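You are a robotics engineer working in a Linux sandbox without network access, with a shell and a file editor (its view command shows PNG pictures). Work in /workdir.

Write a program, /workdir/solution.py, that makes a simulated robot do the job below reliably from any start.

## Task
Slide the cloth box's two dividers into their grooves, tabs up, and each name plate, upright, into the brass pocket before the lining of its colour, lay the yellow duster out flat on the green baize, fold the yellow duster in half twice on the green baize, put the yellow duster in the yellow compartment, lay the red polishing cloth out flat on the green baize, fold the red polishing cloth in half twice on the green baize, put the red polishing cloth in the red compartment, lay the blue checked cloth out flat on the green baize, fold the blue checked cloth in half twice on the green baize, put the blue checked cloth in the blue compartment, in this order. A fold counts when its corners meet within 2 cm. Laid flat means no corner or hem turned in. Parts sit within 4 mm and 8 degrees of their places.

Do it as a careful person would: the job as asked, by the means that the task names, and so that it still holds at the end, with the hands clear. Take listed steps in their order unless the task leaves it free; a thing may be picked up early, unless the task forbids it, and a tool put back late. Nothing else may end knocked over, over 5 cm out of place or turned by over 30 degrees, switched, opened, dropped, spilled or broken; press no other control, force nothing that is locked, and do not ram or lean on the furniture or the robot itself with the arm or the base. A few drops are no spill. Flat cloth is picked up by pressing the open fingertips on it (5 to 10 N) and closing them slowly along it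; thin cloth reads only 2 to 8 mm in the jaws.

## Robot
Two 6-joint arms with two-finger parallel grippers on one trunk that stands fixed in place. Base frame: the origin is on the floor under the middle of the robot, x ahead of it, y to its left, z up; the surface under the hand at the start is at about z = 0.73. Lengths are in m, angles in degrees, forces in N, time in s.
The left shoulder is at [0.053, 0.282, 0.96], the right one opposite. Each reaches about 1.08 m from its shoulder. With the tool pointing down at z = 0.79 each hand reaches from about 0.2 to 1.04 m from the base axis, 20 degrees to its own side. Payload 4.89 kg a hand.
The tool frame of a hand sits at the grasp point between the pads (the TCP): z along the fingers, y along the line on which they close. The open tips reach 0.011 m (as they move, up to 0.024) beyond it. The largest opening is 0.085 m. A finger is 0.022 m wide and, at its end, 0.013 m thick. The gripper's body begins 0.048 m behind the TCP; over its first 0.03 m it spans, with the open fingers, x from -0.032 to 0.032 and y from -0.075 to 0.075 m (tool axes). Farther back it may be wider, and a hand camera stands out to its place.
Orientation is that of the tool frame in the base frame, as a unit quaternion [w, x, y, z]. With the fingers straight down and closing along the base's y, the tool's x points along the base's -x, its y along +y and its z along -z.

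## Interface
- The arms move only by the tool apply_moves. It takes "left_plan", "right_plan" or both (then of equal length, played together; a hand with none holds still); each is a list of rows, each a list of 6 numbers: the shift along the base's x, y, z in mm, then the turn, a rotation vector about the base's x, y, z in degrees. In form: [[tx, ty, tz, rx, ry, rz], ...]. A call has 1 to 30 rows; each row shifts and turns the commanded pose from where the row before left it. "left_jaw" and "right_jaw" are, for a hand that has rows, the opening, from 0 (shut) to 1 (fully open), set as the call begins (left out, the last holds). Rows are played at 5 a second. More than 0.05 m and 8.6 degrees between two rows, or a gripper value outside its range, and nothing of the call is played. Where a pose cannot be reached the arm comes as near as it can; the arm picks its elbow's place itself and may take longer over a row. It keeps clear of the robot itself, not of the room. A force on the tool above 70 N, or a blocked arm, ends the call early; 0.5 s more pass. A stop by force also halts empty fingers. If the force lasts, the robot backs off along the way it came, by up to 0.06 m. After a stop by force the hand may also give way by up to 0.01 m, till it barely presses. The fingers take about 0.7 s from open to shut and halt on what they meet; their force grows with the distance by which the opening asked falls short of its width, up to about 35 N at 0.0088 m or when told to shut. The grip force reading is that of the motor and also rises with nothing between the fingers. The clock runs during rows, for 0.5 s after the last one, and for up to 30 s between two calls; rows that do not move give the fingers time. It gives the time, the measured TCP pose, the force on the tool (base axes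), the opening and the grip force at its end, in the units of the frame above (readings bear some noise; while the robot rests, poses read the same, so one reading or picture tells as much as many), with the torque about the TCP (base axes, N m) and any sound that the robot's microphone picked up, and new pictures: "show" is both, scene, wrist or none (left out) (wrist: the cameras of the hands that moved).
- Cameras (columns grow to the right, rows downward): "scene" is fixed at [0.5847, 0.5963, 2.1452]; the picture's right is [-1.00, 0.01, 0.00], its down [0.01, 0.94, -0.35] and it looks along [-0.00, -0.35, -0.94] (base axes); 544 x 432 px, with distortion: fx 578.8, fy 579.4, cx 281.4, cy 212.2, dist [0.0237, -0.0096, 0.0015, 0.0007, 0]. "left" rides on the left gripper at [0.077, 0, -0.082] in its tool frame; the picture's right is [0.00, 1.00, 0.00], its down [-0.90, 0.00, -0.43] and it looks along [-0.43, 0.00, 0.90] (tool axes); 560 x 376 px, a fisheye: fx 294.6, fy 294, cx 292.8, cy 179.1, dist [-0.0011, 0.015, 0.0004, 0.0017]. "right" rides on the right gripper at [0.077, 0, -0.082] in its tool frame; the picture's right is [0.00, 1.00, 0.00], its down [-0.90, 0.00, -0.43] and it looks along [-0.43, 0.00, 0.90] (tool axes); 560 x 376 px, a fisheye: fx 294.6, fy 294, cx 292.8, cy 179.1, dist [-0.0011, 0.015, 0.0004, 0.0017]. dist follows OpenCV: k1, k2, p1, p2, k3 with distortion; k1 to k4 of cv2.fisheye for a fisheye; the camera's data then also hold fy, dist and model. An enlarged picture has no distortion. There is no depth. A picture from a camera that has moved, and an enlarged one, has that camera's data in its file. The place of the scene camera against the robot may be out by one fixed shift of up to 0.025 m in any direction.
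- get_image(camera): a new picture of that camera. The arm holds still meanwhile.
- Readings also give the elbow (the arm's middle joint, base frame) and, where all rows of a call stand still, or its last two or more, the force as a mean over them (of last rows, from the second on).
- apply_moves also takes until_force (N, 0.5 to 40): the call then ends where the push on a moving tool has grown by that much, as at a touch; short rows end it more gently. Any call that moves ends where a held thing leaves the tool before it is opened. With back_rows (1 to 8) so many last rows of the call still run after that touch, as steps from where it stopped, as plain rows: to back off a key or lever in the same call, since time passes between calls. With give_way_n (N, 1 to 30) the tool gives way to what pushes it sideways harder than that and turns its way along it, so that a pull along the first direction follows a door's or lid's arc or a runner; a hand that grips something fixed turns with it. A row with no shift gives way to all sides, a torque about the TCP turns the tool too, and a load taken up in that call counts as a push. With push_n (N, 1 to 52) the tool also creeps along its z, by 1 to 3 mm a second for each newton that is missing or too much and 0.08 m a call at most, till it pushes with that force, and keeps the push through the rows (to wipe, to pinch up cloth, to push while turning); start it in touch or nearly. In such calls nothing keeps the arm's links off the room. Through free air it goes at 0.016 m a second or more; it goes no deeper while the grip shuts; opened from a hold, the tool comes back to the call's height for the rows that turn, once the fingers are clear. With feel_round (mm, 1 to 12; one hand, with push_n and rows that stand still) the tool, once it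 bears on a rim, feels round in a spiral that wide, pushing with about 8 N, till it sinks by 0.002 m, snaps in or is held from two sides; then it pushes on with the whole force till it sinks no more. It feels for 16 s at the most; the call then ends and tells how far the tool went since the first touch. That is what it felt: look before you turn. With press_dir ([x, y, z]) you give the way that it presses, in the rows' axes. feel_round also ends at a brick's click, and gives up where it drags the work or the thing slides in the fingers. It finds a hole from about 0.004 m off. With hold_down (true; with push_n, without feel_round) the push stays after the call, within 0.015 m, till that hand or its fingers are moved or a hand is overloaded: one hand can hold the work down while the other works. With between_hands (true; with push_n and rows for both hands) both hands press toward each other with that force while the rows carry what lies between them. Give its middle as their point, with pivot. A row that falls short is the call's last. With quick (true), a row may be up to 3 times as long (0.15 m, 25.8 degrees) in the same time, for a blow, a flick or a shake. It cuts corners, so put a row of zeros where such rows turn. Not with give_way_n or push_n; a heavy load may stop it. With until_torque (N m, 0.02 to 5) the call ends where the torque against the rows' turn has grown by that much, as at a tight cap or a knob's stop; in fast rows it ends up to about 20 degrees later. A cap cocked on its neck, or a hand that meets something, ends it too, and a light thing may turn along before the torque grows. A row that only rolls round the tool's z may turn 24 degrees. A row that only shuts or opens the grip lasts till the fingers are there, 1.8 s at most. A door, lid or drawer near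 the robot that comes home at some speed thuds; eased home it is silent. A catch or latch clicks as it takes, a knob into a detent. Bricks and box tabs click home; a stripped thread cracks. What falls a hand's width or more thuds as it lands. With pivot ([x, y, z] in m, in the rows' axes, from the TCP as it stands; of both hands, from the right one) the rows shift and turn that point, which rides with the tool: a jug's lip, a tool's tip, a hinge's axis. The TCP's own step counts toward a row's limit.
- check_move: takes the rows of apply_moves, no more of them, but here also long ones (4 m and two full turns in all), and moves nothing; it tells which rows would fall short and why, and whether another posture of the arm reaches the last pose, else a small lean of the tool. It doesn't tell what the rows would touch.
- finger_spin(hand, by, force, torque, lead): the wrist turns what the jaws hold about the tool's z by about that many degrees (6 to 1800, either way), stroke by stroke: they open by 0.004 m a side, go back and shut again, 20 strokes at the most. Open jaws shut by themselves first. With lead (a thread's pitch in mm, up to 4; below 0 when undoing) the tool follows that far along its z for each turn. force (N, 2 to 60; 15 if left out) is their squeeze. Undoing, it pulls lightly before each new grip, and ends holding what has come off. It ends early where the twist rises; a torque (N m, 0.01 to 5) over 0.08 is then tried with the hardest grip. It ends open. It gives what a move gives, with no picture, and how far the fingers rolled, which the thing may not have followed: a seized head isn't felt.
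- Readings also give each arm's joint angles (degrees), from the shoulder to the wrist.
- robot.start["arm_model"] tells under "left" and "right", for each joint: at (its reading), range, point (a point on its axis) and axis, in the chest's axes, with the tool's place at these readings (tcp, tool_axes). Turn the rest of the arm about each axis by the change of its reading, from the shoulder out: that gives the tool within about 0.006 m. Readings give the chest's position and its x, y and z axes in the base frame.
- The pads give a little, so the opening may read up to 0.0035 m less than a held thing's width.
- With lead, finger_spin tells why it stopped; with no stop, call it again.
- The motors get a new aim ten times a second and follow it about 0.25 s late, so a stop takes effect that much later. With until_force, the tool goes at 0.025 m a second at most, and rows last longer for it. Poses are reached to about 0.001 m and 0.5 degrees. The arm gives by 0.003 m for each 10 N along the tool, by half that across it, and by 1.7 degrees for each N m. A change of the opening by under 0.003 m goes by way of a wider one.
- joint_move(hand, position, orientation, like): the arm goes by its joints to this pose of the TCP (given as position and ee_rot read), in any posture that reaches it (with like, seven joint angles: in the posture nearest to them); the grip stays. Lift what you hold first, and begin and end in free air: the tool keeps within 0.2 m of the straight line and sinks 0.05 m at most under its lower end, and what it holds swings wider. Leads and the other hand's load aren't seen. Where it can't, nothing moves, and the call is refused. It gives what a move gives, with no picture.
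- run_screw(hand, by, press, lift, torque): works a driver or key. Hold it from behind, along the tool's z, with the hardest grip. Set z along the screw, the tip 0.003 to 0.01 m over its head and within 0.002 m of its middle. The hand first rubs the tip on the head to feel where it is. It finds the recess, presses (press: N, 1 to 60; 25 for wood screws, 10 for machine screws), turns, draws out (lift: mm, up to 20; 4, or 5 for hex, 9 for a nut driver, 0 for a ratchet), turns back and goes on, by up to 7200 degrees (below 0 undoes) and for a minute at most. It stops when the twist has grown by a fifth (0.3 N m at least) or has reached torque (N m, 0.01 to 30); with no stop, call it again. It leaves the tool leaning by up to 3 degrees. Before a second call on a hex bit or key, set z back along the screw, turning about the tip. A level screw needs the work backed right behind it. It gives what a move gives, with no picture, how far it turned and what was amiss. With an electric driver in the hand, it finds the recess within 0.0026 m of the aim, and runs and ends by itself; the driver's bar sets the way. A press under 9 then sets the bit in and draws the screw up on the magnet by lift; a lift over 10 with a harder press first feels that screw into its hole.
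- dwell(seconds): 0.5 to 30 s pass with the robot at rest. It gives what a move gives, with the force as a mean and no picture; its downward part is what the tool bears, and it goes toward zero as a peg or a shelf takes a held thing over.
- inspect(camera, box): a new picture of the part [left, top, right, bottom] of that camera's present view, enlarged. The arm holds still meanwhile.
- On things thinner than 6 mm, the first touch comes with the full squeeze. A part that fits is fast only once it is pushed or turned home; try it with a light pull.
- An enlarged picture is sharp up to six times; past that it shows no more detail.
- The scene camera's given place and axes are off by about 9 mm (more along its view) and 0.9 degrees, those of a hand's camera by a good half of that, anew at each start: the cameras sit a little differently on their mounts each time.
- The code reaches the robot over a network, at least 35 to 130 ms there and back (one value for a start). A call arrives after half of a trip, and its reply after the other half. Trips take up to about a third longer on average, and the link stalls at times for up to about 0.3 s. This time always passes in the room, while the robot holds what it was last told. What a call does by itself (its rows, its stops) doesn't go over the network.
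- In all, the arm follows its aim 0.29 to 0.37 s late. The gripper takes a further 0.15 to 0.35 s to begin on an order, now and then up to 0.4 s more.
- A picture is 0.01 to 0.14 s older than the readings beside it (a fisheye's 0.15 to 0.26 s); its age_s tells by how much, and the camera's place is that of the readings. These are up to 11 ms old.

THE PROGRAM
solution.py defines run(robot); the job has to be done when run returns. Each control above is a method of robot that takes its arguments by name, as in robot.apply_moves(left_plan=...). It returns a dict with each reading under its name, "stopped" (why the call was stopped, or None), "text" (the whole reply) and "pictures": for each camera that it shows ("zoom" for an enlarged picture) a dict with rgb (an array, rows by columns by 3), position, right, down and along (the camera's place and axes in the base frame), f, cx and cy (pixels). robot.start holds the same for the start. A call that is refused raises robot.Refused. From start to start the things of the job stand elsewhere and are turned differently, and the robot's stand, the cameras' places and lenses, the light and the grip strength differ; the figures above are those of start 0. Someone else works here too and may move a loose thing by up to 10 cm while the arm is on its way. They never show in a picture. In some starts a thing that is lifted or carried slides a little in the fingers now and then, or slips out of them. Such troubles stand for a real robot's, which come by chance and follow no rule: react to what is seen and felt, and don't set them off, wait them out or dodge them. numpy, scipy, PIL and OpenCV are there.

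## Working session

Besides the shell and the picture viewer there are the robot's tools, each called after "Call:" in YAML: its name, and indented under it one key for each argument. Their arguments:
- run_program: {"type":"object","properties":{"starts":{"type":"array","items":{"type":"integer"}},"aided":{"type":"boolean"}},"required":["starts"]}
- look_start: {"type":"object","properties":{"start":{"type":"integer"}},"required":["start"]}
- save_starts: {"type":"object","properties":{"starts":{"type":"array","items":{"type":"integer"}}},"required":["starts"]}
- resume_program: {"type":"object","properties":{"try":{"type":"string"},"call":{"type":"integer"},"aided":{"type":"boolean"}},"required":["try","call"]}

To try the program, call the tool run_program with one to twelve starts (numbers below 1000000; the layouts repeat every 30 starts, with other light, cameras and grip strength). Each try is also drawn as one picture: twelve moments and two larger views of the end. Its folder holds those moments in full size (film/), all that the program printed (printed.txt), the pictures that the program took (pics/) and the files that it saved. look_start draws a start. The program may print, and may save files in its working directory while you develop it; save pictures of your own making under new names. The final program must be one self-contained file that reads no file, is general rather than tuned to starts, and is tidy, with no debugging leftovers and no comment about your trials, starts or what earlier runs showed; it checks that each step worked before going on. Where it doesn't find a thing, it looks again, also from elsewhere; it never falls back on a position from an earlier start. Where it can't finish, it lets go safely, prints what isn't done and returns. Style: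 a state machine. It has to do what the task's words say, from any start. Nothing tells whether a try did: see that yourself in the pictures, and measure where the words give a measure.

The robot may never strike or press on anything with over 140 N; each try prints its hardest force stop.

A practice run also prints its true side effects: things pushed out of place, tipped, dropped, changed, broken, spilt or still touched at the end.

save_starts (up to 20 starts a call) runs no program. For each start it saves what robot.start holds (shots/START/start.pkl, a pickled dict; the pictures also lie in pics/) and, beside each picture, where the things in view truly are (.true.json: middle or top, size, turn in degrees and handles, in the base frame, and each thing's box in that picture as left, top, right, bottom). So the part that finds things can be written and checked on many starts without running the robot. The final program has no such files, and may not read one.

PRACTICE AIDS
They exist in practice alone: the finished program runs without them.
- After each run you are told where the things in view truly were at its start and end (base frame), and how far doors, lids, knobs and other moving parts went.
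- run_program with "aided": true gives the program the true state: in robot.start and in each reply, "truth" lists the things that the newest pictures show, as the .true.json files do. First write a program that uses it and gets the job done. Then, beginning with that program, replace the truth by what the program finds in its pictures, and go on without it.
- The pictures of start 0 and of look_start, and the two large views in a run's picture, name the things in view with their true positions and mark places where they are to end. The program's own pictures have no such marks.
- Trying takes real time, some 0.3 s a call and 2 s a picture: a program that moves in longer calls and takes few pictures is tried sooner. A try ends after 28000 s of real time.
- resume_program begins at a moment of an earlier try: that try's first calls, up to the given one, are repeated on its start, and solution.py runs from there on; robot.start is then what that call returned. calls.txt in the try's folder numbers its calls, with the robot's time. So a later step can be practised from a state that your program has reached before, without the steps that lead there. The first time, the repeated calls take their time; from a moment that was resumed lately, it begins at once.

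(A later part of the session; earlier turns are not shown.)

```bash
cd /workdir && wc -l src/*.py exp/*.py dev/*.py && cat build.py && cat src/a_geometry.py
```

```text
   388 src/a_geometry.py
   299 src/b_robot.py
   185 src/c_table.py
   321 src/d_things.py
   103 src/e_outline.py
   223 src/f_pair.py
   204 src/g_cloth.py
   123 exp/cl.py
    61 exp/cm.py
   163 exp/common.py
     5 exp/e1.py
    46 exp/e10.py
    15 exp/e11.py
    52 exp/e12.py
    79 exp/e13.py
    80 exp/e14.py
   128 exp/e15.py
    72 exp/e16.py
    35 exp/e17.py
    34 exp/e18.py
    16 exp/e2.py
    20 exp/e3.py
    17 exp/e4.py
    13 exp/e5.py
    13 exp/e6.py
    22 exp/e7.py
    35 exp/e8.py
    73 exp/e9.py
    87 dev/dbg.py
    37 dev/fake.py
    12 dev/fl.py
    20 dev/lay.py
  1736 dev/lib.py
     8 dev/m3.py
    10 dev/mk_gains.py
     6 dev/ms.py
    15 dev/t_arm.py
    11 dev/t_arm2.py
    21 dev/t_b.py
    15 dev/t_c.py
    26 dev/t_cal.py
    30 dev/t_cal2.py
    23 dev/t_cloth.py
    36 dev/t_col.py
    16 dev/t_fold.py
    16 dev/t_g.py
    22 dev/t_land.py
    22 dev/t_m2.py
    10 dev/t_m3.py
    27 dev/t_meas.py
    16 dev/t_o.py
    23 dev/t_oak.py
    22 dev/t_prof.py
    13 dev/t_r.py
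     6 dev/vw.py
    13 dev/vz.py
    13 dev/vz2.py
    67 dev/xl.py
  5204 total
#!/usr/bin/env python3
"""build.py [experiment.py ...] : development build;  build.py final : the clean file"""
import sys,glob,re
args=sys.argv[1:]
parts=[open(f).read().rstrip('\n')+'\n' for f in sorted(glob.glob('/workdir/src/*.py'))]
src='\n\n'.join(parts)
hook="import sys; sys.path.insert(0, '/workdir/dev'); from dbg import *; from dbg import _S\n"
open('/workdir/dev/lib.py','w').write(hook+src)
if args==['final']:
    src=''.join(l for l in src.splitlines(True) if not l.rstrip().endswith('#DBG'))
    assert 'dbg' not in src.lower()
else:
    src=hook+src+''.join('\n\n'+open(a).read() for a in (['/workdir/exp/common.py']+args if args else []))
open('/workdir/solution.py','w').write(src)
compile(src,'solution.py','exec')
from collections import namedtuple
from functools import lru_cache
from itertools import combinations, product, takewhile
from math import atan2, cos, degrees, hypot, radians, sin

import cv2
import numpy as np
from scipy.optimize import least_squares
from scipy.spatial.transform import Rotation

HANDS = ("left", "right")
OTHER = {"left": "right", "right": "left"}
SIDE = {"left": 1.0, "right": -1.0}
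UP = np.array([0.0, 0.0, 1.0])
GAMMA = 2.2


class Trouble(Exception):
    """A step did not work and cannot go on as planned."""


# ---------------------------------------------------------------- geometry

def unit(v):
    return np.asarray(v, float) / max(hypot(*v), 1e-12)


def cross(a, b):
    return np.array([a[1] * b[2] - a[2] * b[1], a[2] * b[0] - a[0] * b[2], a[0] * b[1] - a[1] * b[0]])


def at(xy, z):
    return np.array([xy[0], xy[1], z], float)


def heading(v):
    return degrees(atan2(v[1], v[0]))


def toward(angle):
    return np.array([cos(radians(angle)), sin(radians(angle))])


def wrap(angle, period=360.0):
    return (angle + period / 2) % period - period / 2


def across(v):
    return np.array([-v[1], v[0]])


def turn(vector):
    """The matrix of a rotation vector in degrees."""
    return cv2.Rodrigues(np.radians(np.asarray(vector, float)))[0]


def turn_between(a, b):
    """The rotation vector, in degrees about the base axes, that takes a to b."""
    return np.degrees(cv2.Rodrigues(b @ a.T)[0][:, 0])


def pointing(yaw=0.0, lean=0.0, azimuth=0.0):
    """Tool axes: fingers down, turned by yaw, then leaned so that they point toward azimuth."""
    axis = -across(toward(azimuth))
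    return turn(at(axis, 0) * lean) @ turn(UP * yaw) @ np.diag([-1.0, 1.0, -1.0])


class Pose:
    """A rigid placement: axes as the columns of r, origin p."""

    def __init__(self, p, r=None):
        self.p = np.array(p, float)
        self.r = np.eye(3) if r is None else np.array(r, float)

    @staticmethod
    def flat(x, y, z, yaw):
        return Pose([x, y, z], turn(UP * yaw))

    def __call__(self, points):
        return np.asarray(points, float) @ self.r.T + self.p

    def __mul__(self, other):
        return Pose(self(other.p), self.r @ other.r)

    def inverse(self):
        return Pose(-self.r.T @ self.p, self.r.T)

    def shifted(self, by):
        return Pose(self.p + np.asarray(by, float), self.r)

    def nudged(self, six):
        """Shifted (mm) and turned (degrees) along and about its own axes."""
        return self * Pose(np.asarray(six[:3]) / 1000, turn(six[3:]))

    @property
    def yaw(self):
        return heading(self.r[:, 0])


def rectangle(half_x, half_y, z=0.0, middle=(0.0, 0.0)):
    """Corners, counter-clockwise."""
    return np.array([[middle[0] + a * half_x, middle[1] + b * half_y, z]
                     for a, b in ((1, 1), (-1, 1), (-1, -1), (1, -1))])


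def sides(corners):
    return [(corners[k], corners[(k + 1) % len(corners)]) for k in range(len(corners))]


# ---------------------------------------------------------------- pictures

def sample(image, pixels):
    """Bilinear samples of an image at an array of (column, row) positions."""
    shape = pixels.shape[:-1]
    flat = np.ascontiguousarray(pixels, np.float32).reshape(-1, 2)
    count = len(flat)
    flat = np.vstack([flat, np.zeros((-count % 1024, 2), np.float32)]).reshape(-1, 1024, 2)
    out = cv2.remap(image, flat, None, cv2.INTER_LINEAR, borderMode=cv2.BORDER_CONSTANT)
    return out.reshape((-1,) + image.shape[2:])[:count].reshape(shape + image.shape[2:])


class View:
    """A picture with its camera.

    mount corrects the camera's given place and gain its colours; grip is the pose and the
    opening of the hand that carries it.
    """

    def __init__(self, camera, picture, mount=np.zeros(6), gain=1.0, grip=None):
        self.camera, self.grip = camera, grip
        self.rgb = (picture["rgb"] * gain).astype(np.float32)
        self.size = np.array(self.rgb.shape[1::-1])
        axes = np.column_stack([picture["right"], picture["down"], picture["along"]])
        self.given = Pose(picture["position"], Rotation.from_matrix(axes).as_matrix())
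        self.focal = np.array([picture["f"], picture.get("fy", picture["f"])])
        self.centre = np.array([picture["cx"], picture["cy"]]) - 0.5
        self.model = picture.get("model")
        self.dist = picture.get("dist")
        self.pose = self.given.nudged(mount)
        self.grain = max(1.0, self.focal[0] / 600)

    def project(self, points, pose=None):
        c = (pose or self.pose).inverse()(points)
        if self.model == "fisheye":
            r = np.maximum(np.hypot(c[..., 0], c[..., 1]), 1e-9)
            angle = np.arctan2(r, c[..., 2])
            xy = c[..., :2] * (self._bent(np.minimum(angle, 1.5)) / r)[..., None]
        else:
            xy = c[..., :2] / np.maximum(c[..., 2:], 1e-3)
            if self.model:
                xy = self._distorted(np.clip(xy, -1.5, 1.5))
        return xy * self.focal + self.centre

    def _bent(self, angle):
        return angle * (1 + sum(k * angle ** (2 * n + 2) for n, k in enumerate(self.dist)))

    def _distorted(self, xy):
        k1, k2, p1, p2, k3 = self.dist
        x, y = xy[..., 0], xy[..., 1]
        s = x * x + y * y
        g = 1 + s * (k1 + s * (k2 + s * k3))
        return np.stack([x * g + 2 * p1 * x * y + p2 * (s + 2 * x * x),
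                         y * g + p1 * (s + 2 * y * y) + 2 * p2 * x * y], -1)

    def rays(self, pixels):
        seen = (np.asarray(pixels, float) - self.centre) / self.focal
        if self.model == "fisheye":
            r = np.maximum(np.linalg.norm(seen, axis=-1, keepdims=True), 1e-9)
            angle = r.copy()
            for _ in range(6):
                angle -= (self._bent(angle) - r) * angle / self._bent(angle)
            d = np.concatenate([seen / r * np.sin(angle), np.cos(angle)], -1)
        else:
            xy = seen.copy()
            for _ in range(6 if self.model else 0):
                xy -= self._distorted(xy) - seen
            d = np.concatenate([xy, np.ones_like(xy[..., :1])], -1)
            d /= np.linalg.norm(d, axis=-1, keepdims=True)
        return d @ self.pose.r.T

    def on_level(self, pixels, z):
        """Where the pixels' rays meet the level plane at z."""
        d = self.rays(pixels)
        return self.pose.p + d * ((z - self.pose.p[2]) / np.minimum(d[..., 2:], -1e-6))

    def shows(self, pixels, margin=1.0):
        return np.all((pixels >= margin) & (pixels <= self.size - 1 - margin), axis=-1)

    def sees(self, points):
        """Which points are in the picture and not behind the hand's own fingers."""
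        shown = self.shows(self.project(points), 2)
        if self.grip is None:
            return shown
        pose, opening = self.grip
        eye = pose.inverse()(self.pose.p)
        way = pose.inverse()(points) - eye
        front, back = (eye + way * (x - eye[0]) / np.minimum(way[..., :1], -1e-6) for x in (0.02, -0.014))
        between_pads = np.abs(back[..., 1]) < opening / 2 - 0.005
        beside = np.abs(front[..., 1]) > opening / 2 + np.where(front[..., 2] > -0.008, 0.02, 0.036)
        return shown & ((between_pads | beside) & (front[..., 2] > -0.03) | (front[..., 2] > tip_reach(opening) - 0.002))

    def colours(self, points):
        """The colours seen at points of the room; black where they are out of the picture."""
        pixels = self.project(points)
        return sample(self.rgb, pixels) * self.shows(pixels)[..., None]


class Plan:
    """A grid of square cells on a level plane; rows run along x and columns along y."""

    def __init__(self, low, high, z, cell):
        self.low, self.cell = np.array(low, float), cell
        self.shape = tuple(np.round((np.array(high) - self.low) / cell).astype(int))
        rows, columns = np.indices(self.shape)
        self.points = np.dstack([self.low[0] + rows * cell, self.low[1] + columns * cell,
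                                 np.full(self.shape, float(z))])

    def place(self, pixels):
        return self.low + np.asarray(pixels, float)[..., ::-1] * self.cell

    def pixel(self, points):
        return ((np.asarray(points, float)[..., :2] - self.low) / self.cell)[..., ::-1]

    def region(self, polygon):
        mask = np.zeros(self.shape, np.uint8)
        cv2.fillPoly(mask, [np.round(self.pixel(polygon) * 16).astype(np.int32)], 1, shift=4)
        return mask > 0


def hue_saturation_value(rgb):
    hsv = cv2.cvtColor(np.ascontiguousarray(rgb, np.float32).reshape(-1, 1, 3) / 255, cv2.COLOR_RGB2HSV)
    return [hsv[..., k].reshape(rgb.shape[:-1]) for k in range(3)]


# Middle of the hue, its spread, and the least saturation.
HUES = {"green": (143, 38, 0.26), "yellow": (45, 12, 0.58), "red": (356, 11, 0.50),
        "blue": (221, 22, 0.22), "oak": (34, 10, 0.24), "mahogany": (14, 11, 0.22)}


def coloured(rgb, colour):
    """Which of the samples have the named colour; "pale" is the table top or a label."""
    hue, saturation, value = hue_saturation_value(rgb)
    if colour == "pale":
        return (saturation < 0.33) & (value > 0.27)
    middle, spread, least = HUES[colour]
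    return (np.abs(wrap(hue - middle)) < spread) & (saturation > least) & (value > 0.08)


def biggest_patch(mask):
    count, labels, stats, _ = cv2.connectedComponentsWithStats(mask.astype(np.uint8))
    if count < 2:
        return np.zeros(mask.shape, bool)
    return labels == 1 + np.argmax(stats[1:, cv2.CC_STAT_AREA])


def morph(mask, how, size):
    disc = cv2.getStructuringElement(cv2.MORPH_ELLIPSE, (size, size))
    return cv2.morphologyEx(mask.astype(np.uint8), how, disc) > 0


Edge = namedtuple("Edge", "a b test hull", defaults=[None])
Fit = namedtuple("Fit", "numbers place found expected")


def between(left, right):
    """An edge test for two named colours."""
    return lambda a, b: coloured(a, left) & coloured(b, right)


def silhouette(half_x, half_y, low, high, test):
    """The edges that can bound the picture of a cuboid; test takes the colours inside and outside of it."""
    foot, top = (rectangle(half_x, half_y, z) for z in (low, high))
    return [Edge(*ends, test, np.vstack([foot, top]))
            for pair in sides(foot) + sides(top) + list(zip(foot, top)) for ends in (pair, pair[::-1])]


def trace_edge(view, a, b, reach, test, spacing=4.0):
    """Find the edge that is expected from a to b, at most reach pixels to either side.

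    test(colours on the left, colours on the right) tells where a step is of the right
    kind, left and right as seen in the picture when going from a to b. Gives a row (share
    along the edge, pixel, normal) for each find, and the number of places that were in view.
    """
    coarse = view.project(a + np.linspace(0, 1, 9)[:, None] * (b - a))
    count = int(np.clip(np.linalg.norm(np.diff(coarse, axis=0), axis=1).sum() / spacing, 3, 80))
    share = (np.arange(count) + 0.5) / count
    points = a + share[:, None] * (b - a)
    pixels = view.project(points)
    along = view.project(points + 1e-3 * (b - a)) - pixels
    along /= np.maximum(np.linalg.norm(along, axis=1, keepdims=True), 1e-9)
    normal = np.column_stack([-along[:, 1], along[:, 0]])
    offsets = np.arange(-np.ceil(reach) - 3.5, np.ceil(reach) + 3.6, 0.5)
    lines = pixels[:, None] + offsets[:, None] * normal[:, None]
    profile = sum(sample(view.rgb, lines + k * along[:, None]) for k in (-1.0, 0.0, 1.0)) / 3
    inner = np.arange(7, len(offsets) - 7)
    before, after = profile[:, inner - 6], profile[:, inner + 6]
    step = np.linalg.norm(profile[:, inner + 2] - profile[:, inner - 2], axis=-1)
    fitting = test(before, after) & view.shows(lines[:, inner - 7], 2) & view.shows(lines[:, inner + 7], 2)
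    best = np.argmax(step * fitting, axis=1)
    k = np.arange(count)
    in_view = view.sees(points)
    good = fitting[k, best] & (step[k, best] > 10) & in_view
    left, right = before[k, best] ** GAMMA, after[k, best] ** GAMMA
    window = profile[k[:, None], inner[best][:, None] + np.arange(-5, 6)] ** GAMMA
    blend = np.einsum("nkc,nc->nk", window - left[:, None], right - left)
    blend /= np.maximum(np.sum((right - left) ** 2, axis=1), 1.0)[:, None]
    where = offsets[inner[best]] + 0.5 * (5.5 - np.clip(blend, 0, 1).sum(axis=1))
    return np.column_stack([share, pixels + where[:, None] * normal, normal])[good], in_view.sum()


def trace_edges(view, edges, place, reach):
    """Trace the edges of a thing at a place, reach metres to either side; each row begins with its edge's index."""
    finds, expected = [np.zeros((0, 6))], np.zeros(len(edges))
    eye = place.inverse()(view.pose.p)
    for index, (a, b, test, hull) in enumerate(edges):
        if hull is None or np.max((hull - eye) @ cross(a - eye, b - eye)) < 1e-12:
            width = reach * view.focal[0] / np.linalg.norm((a + b) / 2 - eye)
            rows, expected[index] = trace_edge(view, place(a), place(b), max(width, 1.5), test)
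            finds.append(np.column_stack([np.full(len(rows), index), rows]))
    return np.vstack(finds), expected


def fit_edges(views, edges, place, sigma, reaches, camera=lambda numbers, view: view.pose):
    """Fit numbers so that a thing's edges lie on those in the pictures.

    place(numbers) is the thing's pose and camera(numbers, view) that of a view; the numbers
    begin at zero and may stray by about sigma; reaches are the search widths of the passes.
    """
    sigma = np.array(sigma, float)
    scaled = np.zeros(len(sigma))
    ends = np.array([edge[:2] for edge in edges])

    def misses(trial, finds):
        out = []
        for view, rows in zip(views, finds):
            a, b = ends[rows[:, 0].astype(int)].transpose(1, 0, 2)
            seen = view.project(place(trial * sigma)(a + rows[:, 1:2] * (b - a)), camera(trial * sigma, view))
            out.append(np.sum((seen - rows[:, 2:4]) * rows[:, 4:6], axis=1) / view.grain)
        return np.concatenate(out + [0.4 * trial])

    for reach in reaches:
        finds, expected = zip(*(trace_edges(view, edges, place(scaled * sigma), reach) for view in views))
        for loss, scale in (("soft_l1", 0.4), ("cauchy", 0.6)):
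            scaled = least_squares(misses, scaled, loss=loss, f_scale=scale, max_nfev=20, args=(finds,)).x
        for view in views:
            view.pose = camera(scaled * sigma, view)
    indices = np.vstack(finds)[:, 0].astype(int)
    found = np.bincount(indices, np.abs(misses(scaled, finds)[:len(indices)]) < 1.0, len(edges))
    dbg_fit(views, edges, place(scaled * sigma), finds)  #DBG
    return Fit(scaled * sigma, place(scaled * sigma), found, sum(expected))


def agreement(views, marks, place):
    """How well the views show a thing at a place; its marks are pairs of a colour test and points in its own frame."""
    def share(test, points):
        passed = np.concatenate([test(view.colours(points))[view.sees(points)] for view in views])
        return passed.sum() / max(len(passed), 1)

    return np.mean([share(test, place(points)) for test, points in marks])


def search(views, marks, low, high, level, free):
    """The upright place between low and high where a thing's marks agree best with the views, and how well.

    Each mark's points are of one height; free(plan) tells where the thing's middle may be.
    """
    cell = 0.004
    radius = int(max(np.abs(points[:, :2]).sum(1).max() for _, points in marks) / cell) + 1
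    maps = []
    for test, points in marks:
        plan = Plan(np.array(low) - radius * cell, np.array(high) + radius * cell, level + points[0, 2], cell)
        seen = [view.sees(plan.points) for view in views]
        agreed = sum(test(view.colours(plan.points)) & mask for view, mask in zip(views, seen))
        maps.append((agreed / np.maximum(sum(seen), 1)).astype(np.float32))
    allowed = free(plan)[radius:-radius, radius:-radius]
    rows, columns = allowed.shape

    def best_at(yaw):
        total = np.zeros((rows, columns), np.float32)
        for (_, points), share in zip(marks, maps):
            for row, column in np.round(Pose.flat(0, 0, 0, yaw)(points)[:, :2] / cell).astype(int) + radius:
                total += share[row:row + rows, column:column + columns] / len(points)
        _, score, _, pixel = cv2.minMaxLoc(cv2.blur(total, (2, 2), anchor=(0, 0)) * allowed)
        return score / len(marks), yaw, plan.place(np.array(pixel) + radius + 0.5)

    _, yaw, _ = max((best_at(yaw) for yaw in range(0, 360, 4)), key=lambda entry: entry[0])
    score, yaw, middle = max((best_at(yaw + more) for more in range(-3, 4)), key=lambda entry: entry[0])
    return Pose.flat(*middle, level, yaw), score
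```

```bash
cd /workdir && cat src/b_robot.py
```

```text
# ---------------------------------------------------------------- the arms

WIDEST = 0.085
CAMERA = np.array([0.077, 0.0, -0.082])
HAND_BALLS = np.array([[0, 0.03, 0.005, 0.02], [0, -0.03, 0.005, 0.02], [0, 0.04, -0.04, 0.027],
                       [0, -0.04, -0.04, 0.027], [0, 0.03, -0.075, 0.036], [0, -0.03, -0.075, 0.036],
                       [0.082, 0, -0.092, 0.028], [-0.045, 0, -0.11, 0.024], [0, 0, -0.115, 0.045],
                       [0, 0, -0.16, 0.046], [0, 0, -0.2, 0.05], [0, 0, -0.26, 0.05]])
CHAIN = np.vstack([np.linspace(a, b, n) for a, b, n in zip(np.eye(4), np.eye(4)[1:], (4, 5, 11))])


def tip_reach(opening):
    """How far the fingertips stand beyond the TCP at this opening."""
    return np.sqrt(0.057 ** 2 - (opening / 2 - 0.005) ** 2) - 0.0325


@lru_cache(maxsize=64)
def hand_points(opening):
    """Points on the outside of the fingers, the gripper's body and the camera, in the tool's frame."""
    tip, half = tip_reach(opening), opening / 2
    profile = np.array([[half, tip], [half + 0.013, tip], [half + 0.015, tip - 0.033],
                        [half + 0.036, tip - 0.052], [0.066 + 0.1 * opening, -0.075]])
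    line = np.vstack([np.linspace(a, b, n, endpoint=False) for a, b, n in zip(profile, profile[1:], (2, 4, 3, 6))])
    fingers = [(x * (1 + 12 * (tip - z)), side * y, z) for x in (-0.011, 0, 0.011) for side in (-1, 1) for y, z in line]
    palm = product((-0.036, 0, 0.036), (-0.024, -0.008, 0.008, 0.024), (-0.049,))
    camera = product((0.055, 0.07, 0.085, 0.104), (-0.024, -0.008, 0.008, 0.024), (-0.07,))
    return np.array([*fingers, *palm, *camera])


def tips_at(point, r, opening):
    """The pose that has the middle of the fingertips over point, and their lowest edge at its height."""
    lowest = 0.011 * abs(r[2, 0]) + (opening / 2 + 0.013) * abs(r[2, 1])
    return Pose(np.asarray(point) - tip_reach(opening) * r[:, 2] + lowest * UP, r)


def swing_and_twist(r):
    """Split tool axes into a lean (rotation vector, degrees) and a yaw before it."""
    axis = cross(-UP, r[:, 2])
    lean = unit(axis) * degrees(atan2(hypot(*axis), -r[2, 2]))
    return lean, heading(-(turn(-lean) @ r)[:, 0])


class Arm:
    """What one arm can reach, worked out from the robot's own model of it."""

    def __init__(self, model, chest):
        points = np.array(model["point"]) + chest
        pitch = np.array(model["axis"][1])
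        tcp = np.array(model["tcp"]) + chest

        def in_plane(v):
            return np.linalg.norm(v - pitch * (v @ pitch))

        self.base = points[0]
        self.offset = (points[5] - points[0]) @ pitch
        self.upper, self.fore = in_plane(points[3] - points[1]), in_plane(points[4] - points[3])
        self.crank = in_plane(points[6] - points[5] - np.array(model["axis"][6])
                              * ((points[6] - points[5]) @ model["axis"][6]))
        self.hand_length = abs((tcp - points[5]) @ model["axis"][6])

    def wrist(self, pose):
        return pose.p - self.hand_length * pose.r[:, 2]

    def heading(self, pose):
        out = (self.wrist(pose) - self.base)[:2]
        return heading(out) - degrees(np.arcsin(self.offset / max(hypot(*out), abs(self.offset))))

    def links(self, pose):
        """The axis of the arm's bending joints, that of the wrist's middle one, and the forearm's end."""
        pitch = at(across(toward(self.heading(pose))), 0)
        crank = unit(cross(pose.r[:, 2], pitch))
        return pitch, crank, self.wrist(pose) - self.crank * crank - self.offset * pitch

    def slack(self, pose):
        """Room left before a joint's end, in metres; below zero the pose is out of reach."""
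        pitch, crank, end = self.links(pose)
        length = np.linalg.norm(end - self.base)
        roll = np.degrees(np.arccos(np.clip(-pose.r[:, 0] @ crank, -1, 1)))
        return min(self.upper + self.fore - 0.012 - length, length - 0.17, (168 - roll) / 500,
                   (0.9 - abs(pose.r[:, 2] @ pitch)) / 4)

    def balls(self, pose):
        """Balls (x, y, z, radius) that fill the hand and the forearm."""
        pitch, crank, end = self.links(pose)
        length = np.linalg.norm(end - self.base)
        along = (end - self.base) / length
        run = (length ** 2 + self.upper ** 2 - self.fore ** 2) / (2 * length)
        elbow = self.base + run * along + np.sqrt(max(self.upper ** 2 - run ** 2, 0)) * cross(along, pitch)
        joints = [self.wrist(pose), end + self.offset * pitch, end, elbow]
        chain = CHAIN @ joints
        return np.vstack([np.column_stack([pose(HAND_BALLS[:, :3]), HAND_BALLS[:, 3]]),
                          np.column_stack([chain, np.full(len(chain), 0.055)])])

    def yaw(self, pose):
        """The tool's yaw, counted so that equal steps of it do not cross the wrist's stop."""
        ahead = self.heading(pose)
        return ahead + wrap(swing_and_twist(pose.r)[1] - ahead)

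    def between(self, a, b, steps):
        """Poses from a to b, both included, in equal steps."""
        ends = [np.r_[pose.p, swing_and_twist(pose.r)[0], self.yaw(pose)] for pose in (a, b)]
        return [Pose(n[:3], turn(n[3:6]) @ pointing(n[6])) for n in np.linspace(*ends, steps + 1)]


class Body:
    """The robot: moves by poses, and takes pictures with corrected cameras."""

    def __init__(self, robot):
        self.robot = robot
        self.readings = robot.start
        chest = np.array(robot.start["chest position"])
        self.arms = {hand: Arm(robot.start["arm_model"][hand], chest) for hand in HANDS}
        self.mounts = {camera: np.zeros(6) for camera in HANDS + ("scene",)}
        self.gains = {camera: np.ones(3) for camera in self.mounts}
        self.jaws = {hand: WIDEST for hand in HANDS}
        self.obstacles = {}
        self.wall = np.inf

    def pose(self, hand):
        w, x, y, z = self.readings[hand + "_ee_rot"]
        return Pose(self.readings[hand + "_position"], Rotation.from_quat([x, y, z, w]).as_matrix())

    def opening(self, hand):
        return self.readings[hand + "_opening"]

    def is_at(self, hand, pose, distance=0.015, angle=5.0):
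        here = self.pose(hand)
        return np.linalg.norm(here.p - pose.p) < distance and np.linalg.norm(turn_between(here.r, pose.r)) < angle

    def force(self, hand):
        return np.array(self.readings.get(hand + "_mean force", self.readings[hand + "_contact_force"]))

    def reaches(self, hand, pose):
        """Whether an arm can take this pose and stay off the wall behind the table."""
        arm = self.arms[hand]
        if arm.slack(pose) <= 0:
            return False
        return pose.p[0] < self.wall - 0.25 or np.max(arm.balls(pose) @ [1, 0, 0, 1]) < self.wall

    def passable(self, paths):
        """Whether the robot itself finds these paths in reach, from where its hands are."""
        rows = self.rows_along(paths, 0.5, 60.0)
        try:
            reply = self.robot.check_move(**{hand + "_plan": np.array(r[:30]).tolist() for hand, r in rows.items()})
        except self.robot.Refused:
            return False
        dbg("check", reply["text"][:150])  #DBG
        return "every row is in reach" in reply["text"]

    def clearance(self, poses):
        """The gap between the two arms at these poses."""
        a, b = (self.arms[hand].balls(poses[hand]) for hand in HANDS)
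        return np.min(np.linalg.norm(a[:, None, :3] - b[:, :3], axis=2) - a[:, None, 3] - b[:, 3])

    def room(self, pose, opening, without=()):
        """The gap between a hand at this pose and the nearest obstacle; these are lists of (pose, half size)."""
        points, gap = pose(hand_points(opening)), np.inf
        for name, blocks in self.obstacles.items():
            for place, half in blocks if name not in without else ():
                if np.max(np.abs((pose.p - place.p) @ place.r) - half) < 0.14:
                    out = np.abs((points - place.p) @ place.r) - half
                    gap = min(gap, np.min(np.linalg.norm(np.maximum(out, 0), axis=1) + np.minimum(out.max(axis=1), 0)))
        return gap

    def outward(self, hand, point):
        return heading(np.asarray(point)[:2] - self.arms[hand].base[:2])

    def play(self, rows, jaws=None, **options):
        """Play rows for one hand or both; tells whether they ran to their end."""
        count = max(len(r) for r in rows.values())
        rows = {hand: list(r) + [np.zeros(6)] * (count - len(r)) for hand, r in rows.items()}
        orders = {hand + "_jaw": float(np.clip(width / WIDEST, 0, 1)) for hand, width in (jaws or {}).items()}
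        self.jaws.update(jaws or {})
        for first in range(0, count, 30):
            plans = {hand + "_plan": [[float(v) for v in row] for row in r[first:first + 30]]
                     for hand, r in rows.items()}
            self.readings = self.robot.apply_moves(**plans, **orders, **options)
            orders = {}
            dbg_call(self, plans, jaws, options)  #DBG
            if self.readings["stopped"]:
                return False
        return True

    def rows_along(self, paths, step, swing):
        """Rows that lead each hand through its poses, the hands keeping step with each other."""
        rows = {hand: [] for hand in paths}
        last = {hand: self.pose(hand) for hand in paths}
        for goals in zip(*paths.values()):
            goals = dict(zip(paths, goals))
            count = 1
            for hand, goal in goals.items():
                marks = self.arms[hand].between(last[hand], goal, 4)
                angle = 4.1 * max(np.linalg.norm(turn_between(a.r, b.r)) for a, b in zip(marks, marks[1:]))
                count = max(count, np.linalg.norm(goal.p - last[hand].p) / step, angle / swing)
            count = int(np.ceil(count))
            for hand, goal in goals.items():
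                marks = self.arms[hand].between(last[hand], goal, count)
                rows[hand] += [np.r_[(b.p - a.p) * 1000, turn_between(a.r, b.r)] for a, b in zip(marks, marks[1:])]
            last = goals
        return rows

    def follow(self, paths, step=0.045, swing=8.0, jaws=None, rest=0, **options):
        """Lead hands through lists of poses; tells whether no stop came in between."""
        rows = self.rows_along(paths, step, swing)
        dbg_goal(self, paths)  #DBG
        for hand in rows:
            rows[hand] += [np.zeros(6)] * rest
        return self.play(rows, jaws, **options)

    def travel(self, paths, **how):
        """Follow paths through free air, and make sure that the hands arrive."""
        done = self.follow(paths, **how)
        for hand, path in paths.items():
            if not (done and self.is_at(hand, path[-1])):
                raise Trouble(f"the {hand} hand did not get where it was sent")

    def hurry(self, paths, **how):
        """Travel well above the table, briskly if the hands are empty."""
        pace = {} if any(self.loaded(hand) for hand in paths) else {"step": 0.08, "swing": 17.0, "quick": True}
        self.travel(paths, **pace, **how)

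    def settle(self, goals):
        """Take out what is left between the hands and their goals."""
        for _ in range(2):
            if all(self.is_at(hand, goal, 0.0005, 0.25) for hand, goal in goals.items()):
                break
            self.follow({hand: [goal] for hand, goal in goals.items()})

    def shift(self, shifts, step=0.045, jaws=None, **options):
        """Shift hands from their commanded places."""
        count = max(1, int(np.ceil(max(np.linalg.norm(s) for s in shifts.values()) / step)))
        return self.play({hand: [np.r_[np.asarray(s) * 1000 / count, 0, 0, 0]] * count
                          for hand, s in shifts.items()}, jaws, **options)

    def stay(self, hands, rows=1, jaw=None, **options):
        jaws = None if jaw is None else {hand: jaw for hand in hands}
        return self.play({hand: [np.zeros(6)] * rows for hand in hands}, jaws, **options)

    def press(self, hands):
        """Bear down with the fingertips on what lies just under them."""
        for _ in range(6):
            if all(self.force(hand)[2] > 3 for hand in hands):
                break
            self.stay(hands, 2, push_n=7)

    def pinch(self, hands):
        """Press the open fingertips down on cloth, and close them along it."""
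        self.press(hands)
        self.stay(hands, 2, jaw=0, push_n=7)

    def sweep(self, ways, first, last):
        """Pressing down, go from one opening to another with one finger at rest; ways point to the other finger."""
        count = int(np.ceil(abs(last - first) / 0.012))
        for opening in np.linspace(first, last, count + 1)[1:]:
            rows = {hand: [np.r_[way * 500 * (last - first) / count, 0, 0, 0, 0], np.zeros(6)] for hand, way in ways.items()}
            self.play(rows, {hand: opening for hand in ways}, push_n=7)

    def loaded(self, hand):
        """Whether the fingers are shut on something."""
        return self.jaws[hand] == 0 and self.opening(hand) > 0.0006

    def look(self, camera, box=None):
        if box is None:
            reply = self.robot.get_image(camera=camera)
            _S["truth"] = reply.get("truth"); note_truth(reply)  #DBG
            picture = reply["pictures"][camera]
        else:
            picture = self.robot.inspect(camera=camera, box=[int(v) for v in box])["pictures"]["zoom"]
        grip = (self.pose(camera), self.opening(camera)) if camera in HANDS else None
        dbg_view(camera, picture, np.r_[self.mounts[camera], self.gains[camera]], grip)  #DBG
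        return View(camera, picture, self.mounts[camera], self.gains[camera], grip)

    def zoom(self, hand, points, margin=0.015):
        """An enlarged view of these points and a margin round them."""
        view = self.look(hand)
        pixels = view.project(np.asarray(points)[:, None] + margin * np.vstack([np.eye(3), -np.eye(3)])).reshape(-1, 2)
        low = np.clip(pixels.min(0), 0, view.size - 20)
        return self.look(hand, [*low, *np.clip(pixels.max(0), low + 19, view.size - 1)])

    def viewpoint(self, hand, target, distance, yaw=0.0, off_axis=15.0, lean=0.0, azimuth=None):
        """A pose from which the hand's camera sees target, off_axis degrees from the fingers' way."""
        sight = turn([0, -off_axis, 0]) @ UP
        away = self.outward(hand, target)
        for more in range(0, 61, 3):
            r = pointing(yaw, lean, yaw if azimuth is None else azimuth)
            r = turn(at(-across(toward(away)), 0) * more) @ r
            pose = Pose(np.asarray(target) - r @ (distance * sight + CAMERA), r)
            if self.reaches(hand, pose):
                return pose
        raise Trouble(f"the {hand} hand cannot get a view of that place")

    def stance(self, hand, point, yaw=0.0, lean=0.0, azimuth=0.0):
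        """A pose with the TCP at point, leaned away from the shoulder no more than it takes."""
        away = at(-across(toward(self.outward(hand, point))), 0)
        for more in range(0, 76, 3):
            pose = Pose(point, turn(away * more) @ pointing(yaw, lean, azimuth))
            if self.reaches(hand, pose):
                return pose
        raise Trouble(f"the {hand} hand cannot reach that place")
```

```bash
cd /workdir && cat src/c_table.py
```

```text
# ---------------------------------------------------------------- the table

BAIZE_HALF = (0.1525, 0.175)
TABLE_HALF_WIDTH = 0.52
TABLE_DEPTH = 0.54
NOMINAL_LEVEL = 0.73


def green_middle(views):
    """The middle of the baize as these views show it, or None."""
    plan = Plan((0.1, -1.0), (1.2, 1.0), NOMINAL_LEVEL, 0.004)
    green = sum(coloured(view.colours(plan.points), "green") for view in views) > 0
    rows, columns = np.nonzero(biggest_patch(morph(green, cv2.MORPH_OPEN, 5)))
    if len(rows) * plan.cell ** 2 < 0.04:
        return None
    low = plan.place([np.percentile(columns, 0.5), np.percentile(rows, 0.5)])
    high = plan.place([np.percentile(columns, 99.5), np.percentile(rows, 99.5)])
    if np.any(np.abs(high - low - 2 * np.array(BAIZE_HALF)) > 0.06):
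        return None
    return (low + high) / 2


def calibrate(views, middle, level, level_sigma):
    """Fit the baize's place and the hand cameras' mounts to the baize's edges."""
    def mount(numbers, hand):
        return numbers[4:10] if hand == "left" else numbers[10:16]

    for view in views:
        view.pose = view.given
    fit = fit_edges(views, [Edge(a, b, between("green", "pale")) for a, b in sides(rectangle(*BAIZE_HALF))],
                    lambda numbers: Pose.flat(*numbers[:4] + (*middle, level, 0)),
                    [0.03, 0.03, level_sigma, 3] + [4, 4, 4, 0.5, 0.5, 0.5] * 2, [0.03, 0.01, 0.003, 0.001],
                    lambda numbers, view: view.given.nudged(mount(numbers, view.camera)))
    dbg("calibration", fit.numbers, fit.found)  #DBG
    if np.sort(fit.found)[1] < 60:
        raise Trouble("too little of the baize's edge was seen")
    return fit.place, {hand: mount(fit.numbers, hand) for hand in HANDS}


class Table:
    """Where the baize and the table are, and the places where idle hands wait."""

    def __init__(self, body):
        self.body = body
        self.middle = self.level = self.near = None

    def at(self, x, y, height=0.0):
        """A point given from the middle of the baize."""
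        return np.array([self.middle[0] + x, self.middle[1] + y, self.level + height])

    def waiting_pose(self, hand):
        base, spot = self.body.arms[hand].base, self.at(-0.08, 0.44 * SIDE[hand], 0.25)
        spot[1] = SIDE[hand] * max(SIDE[hand] * spot[1], abs(base[1]) + 0.08)
        way = spot[:2] - base[:2]
        return self.body.stance(hand, at(base[:2] + unit(way) * np.clip(hypot(*way), 0.4, 0.75), spot[2]))

    def send(self, goals, jaws=None, rest=0):
        """Bring hands to these poses over the top of things; None sends a hand to wait. What is held stays held."""
        body = self.body
        jaws = {hand: width for hand, width in (jaws or {}).items() if not body.loaded(hand)}
        goals = {hand: goal or self.waiting_pose(hand) for hand, goal in goals.items()}
        goals = {hand: goal for hand, goal in goals.items() if hand in jaws or not body.is_at(hand, goal)}
        if not goals:
            return
        paths = {}
        for hand, goal in goals.items():
            here = body.pose(hand)
            paths[hand] = [self.raised(hand, here), self.raised(hand, goal), goal]
        keep = [k for k in range(2) if any(
            np.linalg.norm(path[k].p - (path[2] if k else body.pose(hand)).p) > 0.005 for hand, path in paths.items())]
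        paths = {hand: [path[k] for k in keep + [2]] for hand, path in paths.items()}
        if len(paths) == 1 or body.passable(paths):
            body.hurry(paths, jaws=jaws, rest=rest)
            return
        for hand in sorted(paths, key=lambda hand: not body.passable({hand: paths[hand]})):
            body.hurry({hand: paths[hand]}, jaws={hand: jaws[hand]} if hand in jaws else None, rest=rest)

    def raised(self, hand, pose):
        return Pose(at(pose.p, max(pose.p[2], self.level + 0.125)), pose.r)

    def find_baize(self):
        body = self.body
        views = [View(camera, picture) for camera, picture in body.robot.start["pictures"].items()]
        middle = green_middle(views)
        for sideways in (0.12, 0.12, -0.2):
            if middle is not None:
                break
            body.shift({hand: [0, sideways * SIDE[hand], 0] for hand in HANDS})
            views += [body.look(camera) for camera in HANDS + ("scene",)]
            middle = green_middle(views[-3:])
            middle = green_middle(views) if middle is None else middle
        if middle is None:
            raise Trouble("the green baize was not found")
        self.middle, self.level = middle, NOMINAL_LEVEL

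    def survey(self):
        """Find the baize, calibrate both hand cameras on it, and feel the table's height."""
        body = self.body
        self.find_baize()
        views = []
        for hand in HANDS:
            goals = {OTHER[hand]: None}
            for yaw, distance, lean in ((70, 0.30, 0), (0, 0.27, 14), (-70, 0.30, 0), (0, 0.37, 0)):
                goals[hand] = body.viewpoint(hand, self.at(0, 0), distance, yaw * SIDE[hand], 17, lean)
                if len(goals) == 2:
                    self.send({OTHER[hand]: None})
                self.send({hand: goals[hand]}, rest=2)
                views.append(body.look(hand))
                goals = {}
        for hand in HANDS:
            self.balance(hand, [view for view in views if view.camera == hand])
        baize, _ = calibrate(views, self.middle, self.level, 0.02)
        self.middle, self.level = baize.p[:2], baize.p[2]
        hand = "right" if body.reaches("right", Pose(self.at(0, -0.1, 0.1), pointing())) else "left"
        self.level = self.feel_level(hand)
        baize, mounts = calibrate(views, self.middle, self.level, 1e-6)
        self.middle = baize.p[:2]
        body.mounts.update(mounts)
        self.near = self.find_near_edge(views)
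        body.wall = self.near + TABLE_DEPTH - 0.01
        dbg("table", self.middle, self.level, self.near)  #DBG
        return views

    def balance(self, camera, views):
        """Set a camera's colours, and those of its views, so that the table top beside the baize is grey."""
        points = [self.at(x, y) for x, y in product(np.linspace(-0.13, 0.13, 20), (-0.23, -0.21, 0.21, 0.23, 0.25))]
        colours = np.vstack([view.colours(points) for view in views])
        white = np.median(colours[coloured(colours, "pale")], axis=0)
        self.body.gains[camera] = white.mean() / white
        for view in views:
            view.rgb *= self.body.gains[camera].astype(np.float32)

    def feel_level(self, hand):
        body = self.body
        spot = Pose(self.at(0, 0.1 * SIDE[hand], 0.125), pointing())
        self.send({OTHER[hand]: None, hand: spot}, jaws={hand: 0.02})
        body.travel({hand: [Pose(at(spot.p, self.level + tip_reach(0.02) + 0.012), spot.r)]}, step=0.03)
        if body.shift({hand: -0.024 * UP}, step=0.003, until_force=3):
            raise Trouble("the table was not felt where it was seen")
        body.stay([hand], 3)
        level = body.pose(hand).p[2] - tip_reach(0.02)
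        dbg("touch", level, body.force(hand))  #DBG
        body.shift({hand: 0.1 * UP}, jaws={hand: WIDEST})
        return level

    def find_near_edge(self, views):
        edge = Edge(at((0, 0.17), 0), at((0, -0.17), 0), lambda a, b: coloured(a, "pale") & (a.sum(-1) > 1.1 * b.sum(-1)))
        guess = Pose(self.at(-BAIZE_HALF[0] - 0.017, 0))
        return fit_edges(views, [edge], lambda numbers: guess.shifted([numbers[0], 0, 0]), [0.01], [0.008, 0.002]).place.p[0]

    @property
    def bounds(self):
        """Two opposite corners of the table top."""
        return (np.array([self.near, self.middle[1] - TABLE_HALF_WIDTH]),
                np.array([self.near + TABLE_DEPTH, self.middle[1] + TABLE_HALF_WIDTH]))

    def overview(self, ahead=0.0):
        """Four views that cover the table between them."""
        views = []
        for sideways in (0.16, 0.4):
            self.send({hand: self.body.viewpoint(hand, self.at(ahead, sideways * SIDE[hand]), 0.48, 0, 14)
                       for hand in HANDS}, jaws={hand: WIDEST for hand in HANDS}, rest=2)
            views += [self.body.look(hand) for hand in HANDS]
        return views

    def nearest_hand(self, point):
        return min(HANDS, key=lambda hand: np.linalg.norm(self.body.arms[hand].base[:2] - point[:2]))

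    def close_views(self, point, distance, apart, hand=None):
        """Two views of a point, from either side of it."""
        body, hand = self.body, hand or self.nearest_hand(point)
        views = []
        for side in sorted((-1, 1), key=lambda side: side * (point[1] - body.pose(hand).p[1])):
            pose = body.viewpoint(hand, point + [0, side * apart / 2, 0], distance, 0, 16)
            self.send({OTHER[hand]: None, hand: pose}, jaws={hand: WIDEST}, rest=2)
            views.append(body.look(hand))
        return views

    def free(self, plan, margin=0.002, without=()):
        """The cells of a plan that no obstacle stands on."""
        mask = np.ones(plan.shape, bool)
        for name, blocks in self.body.obstacles.items():
            for place, half in blocks if name not in without else ():
                mask &= ~plan.region(place(rectangle(*half[:2] + margin)))
        return mask
```

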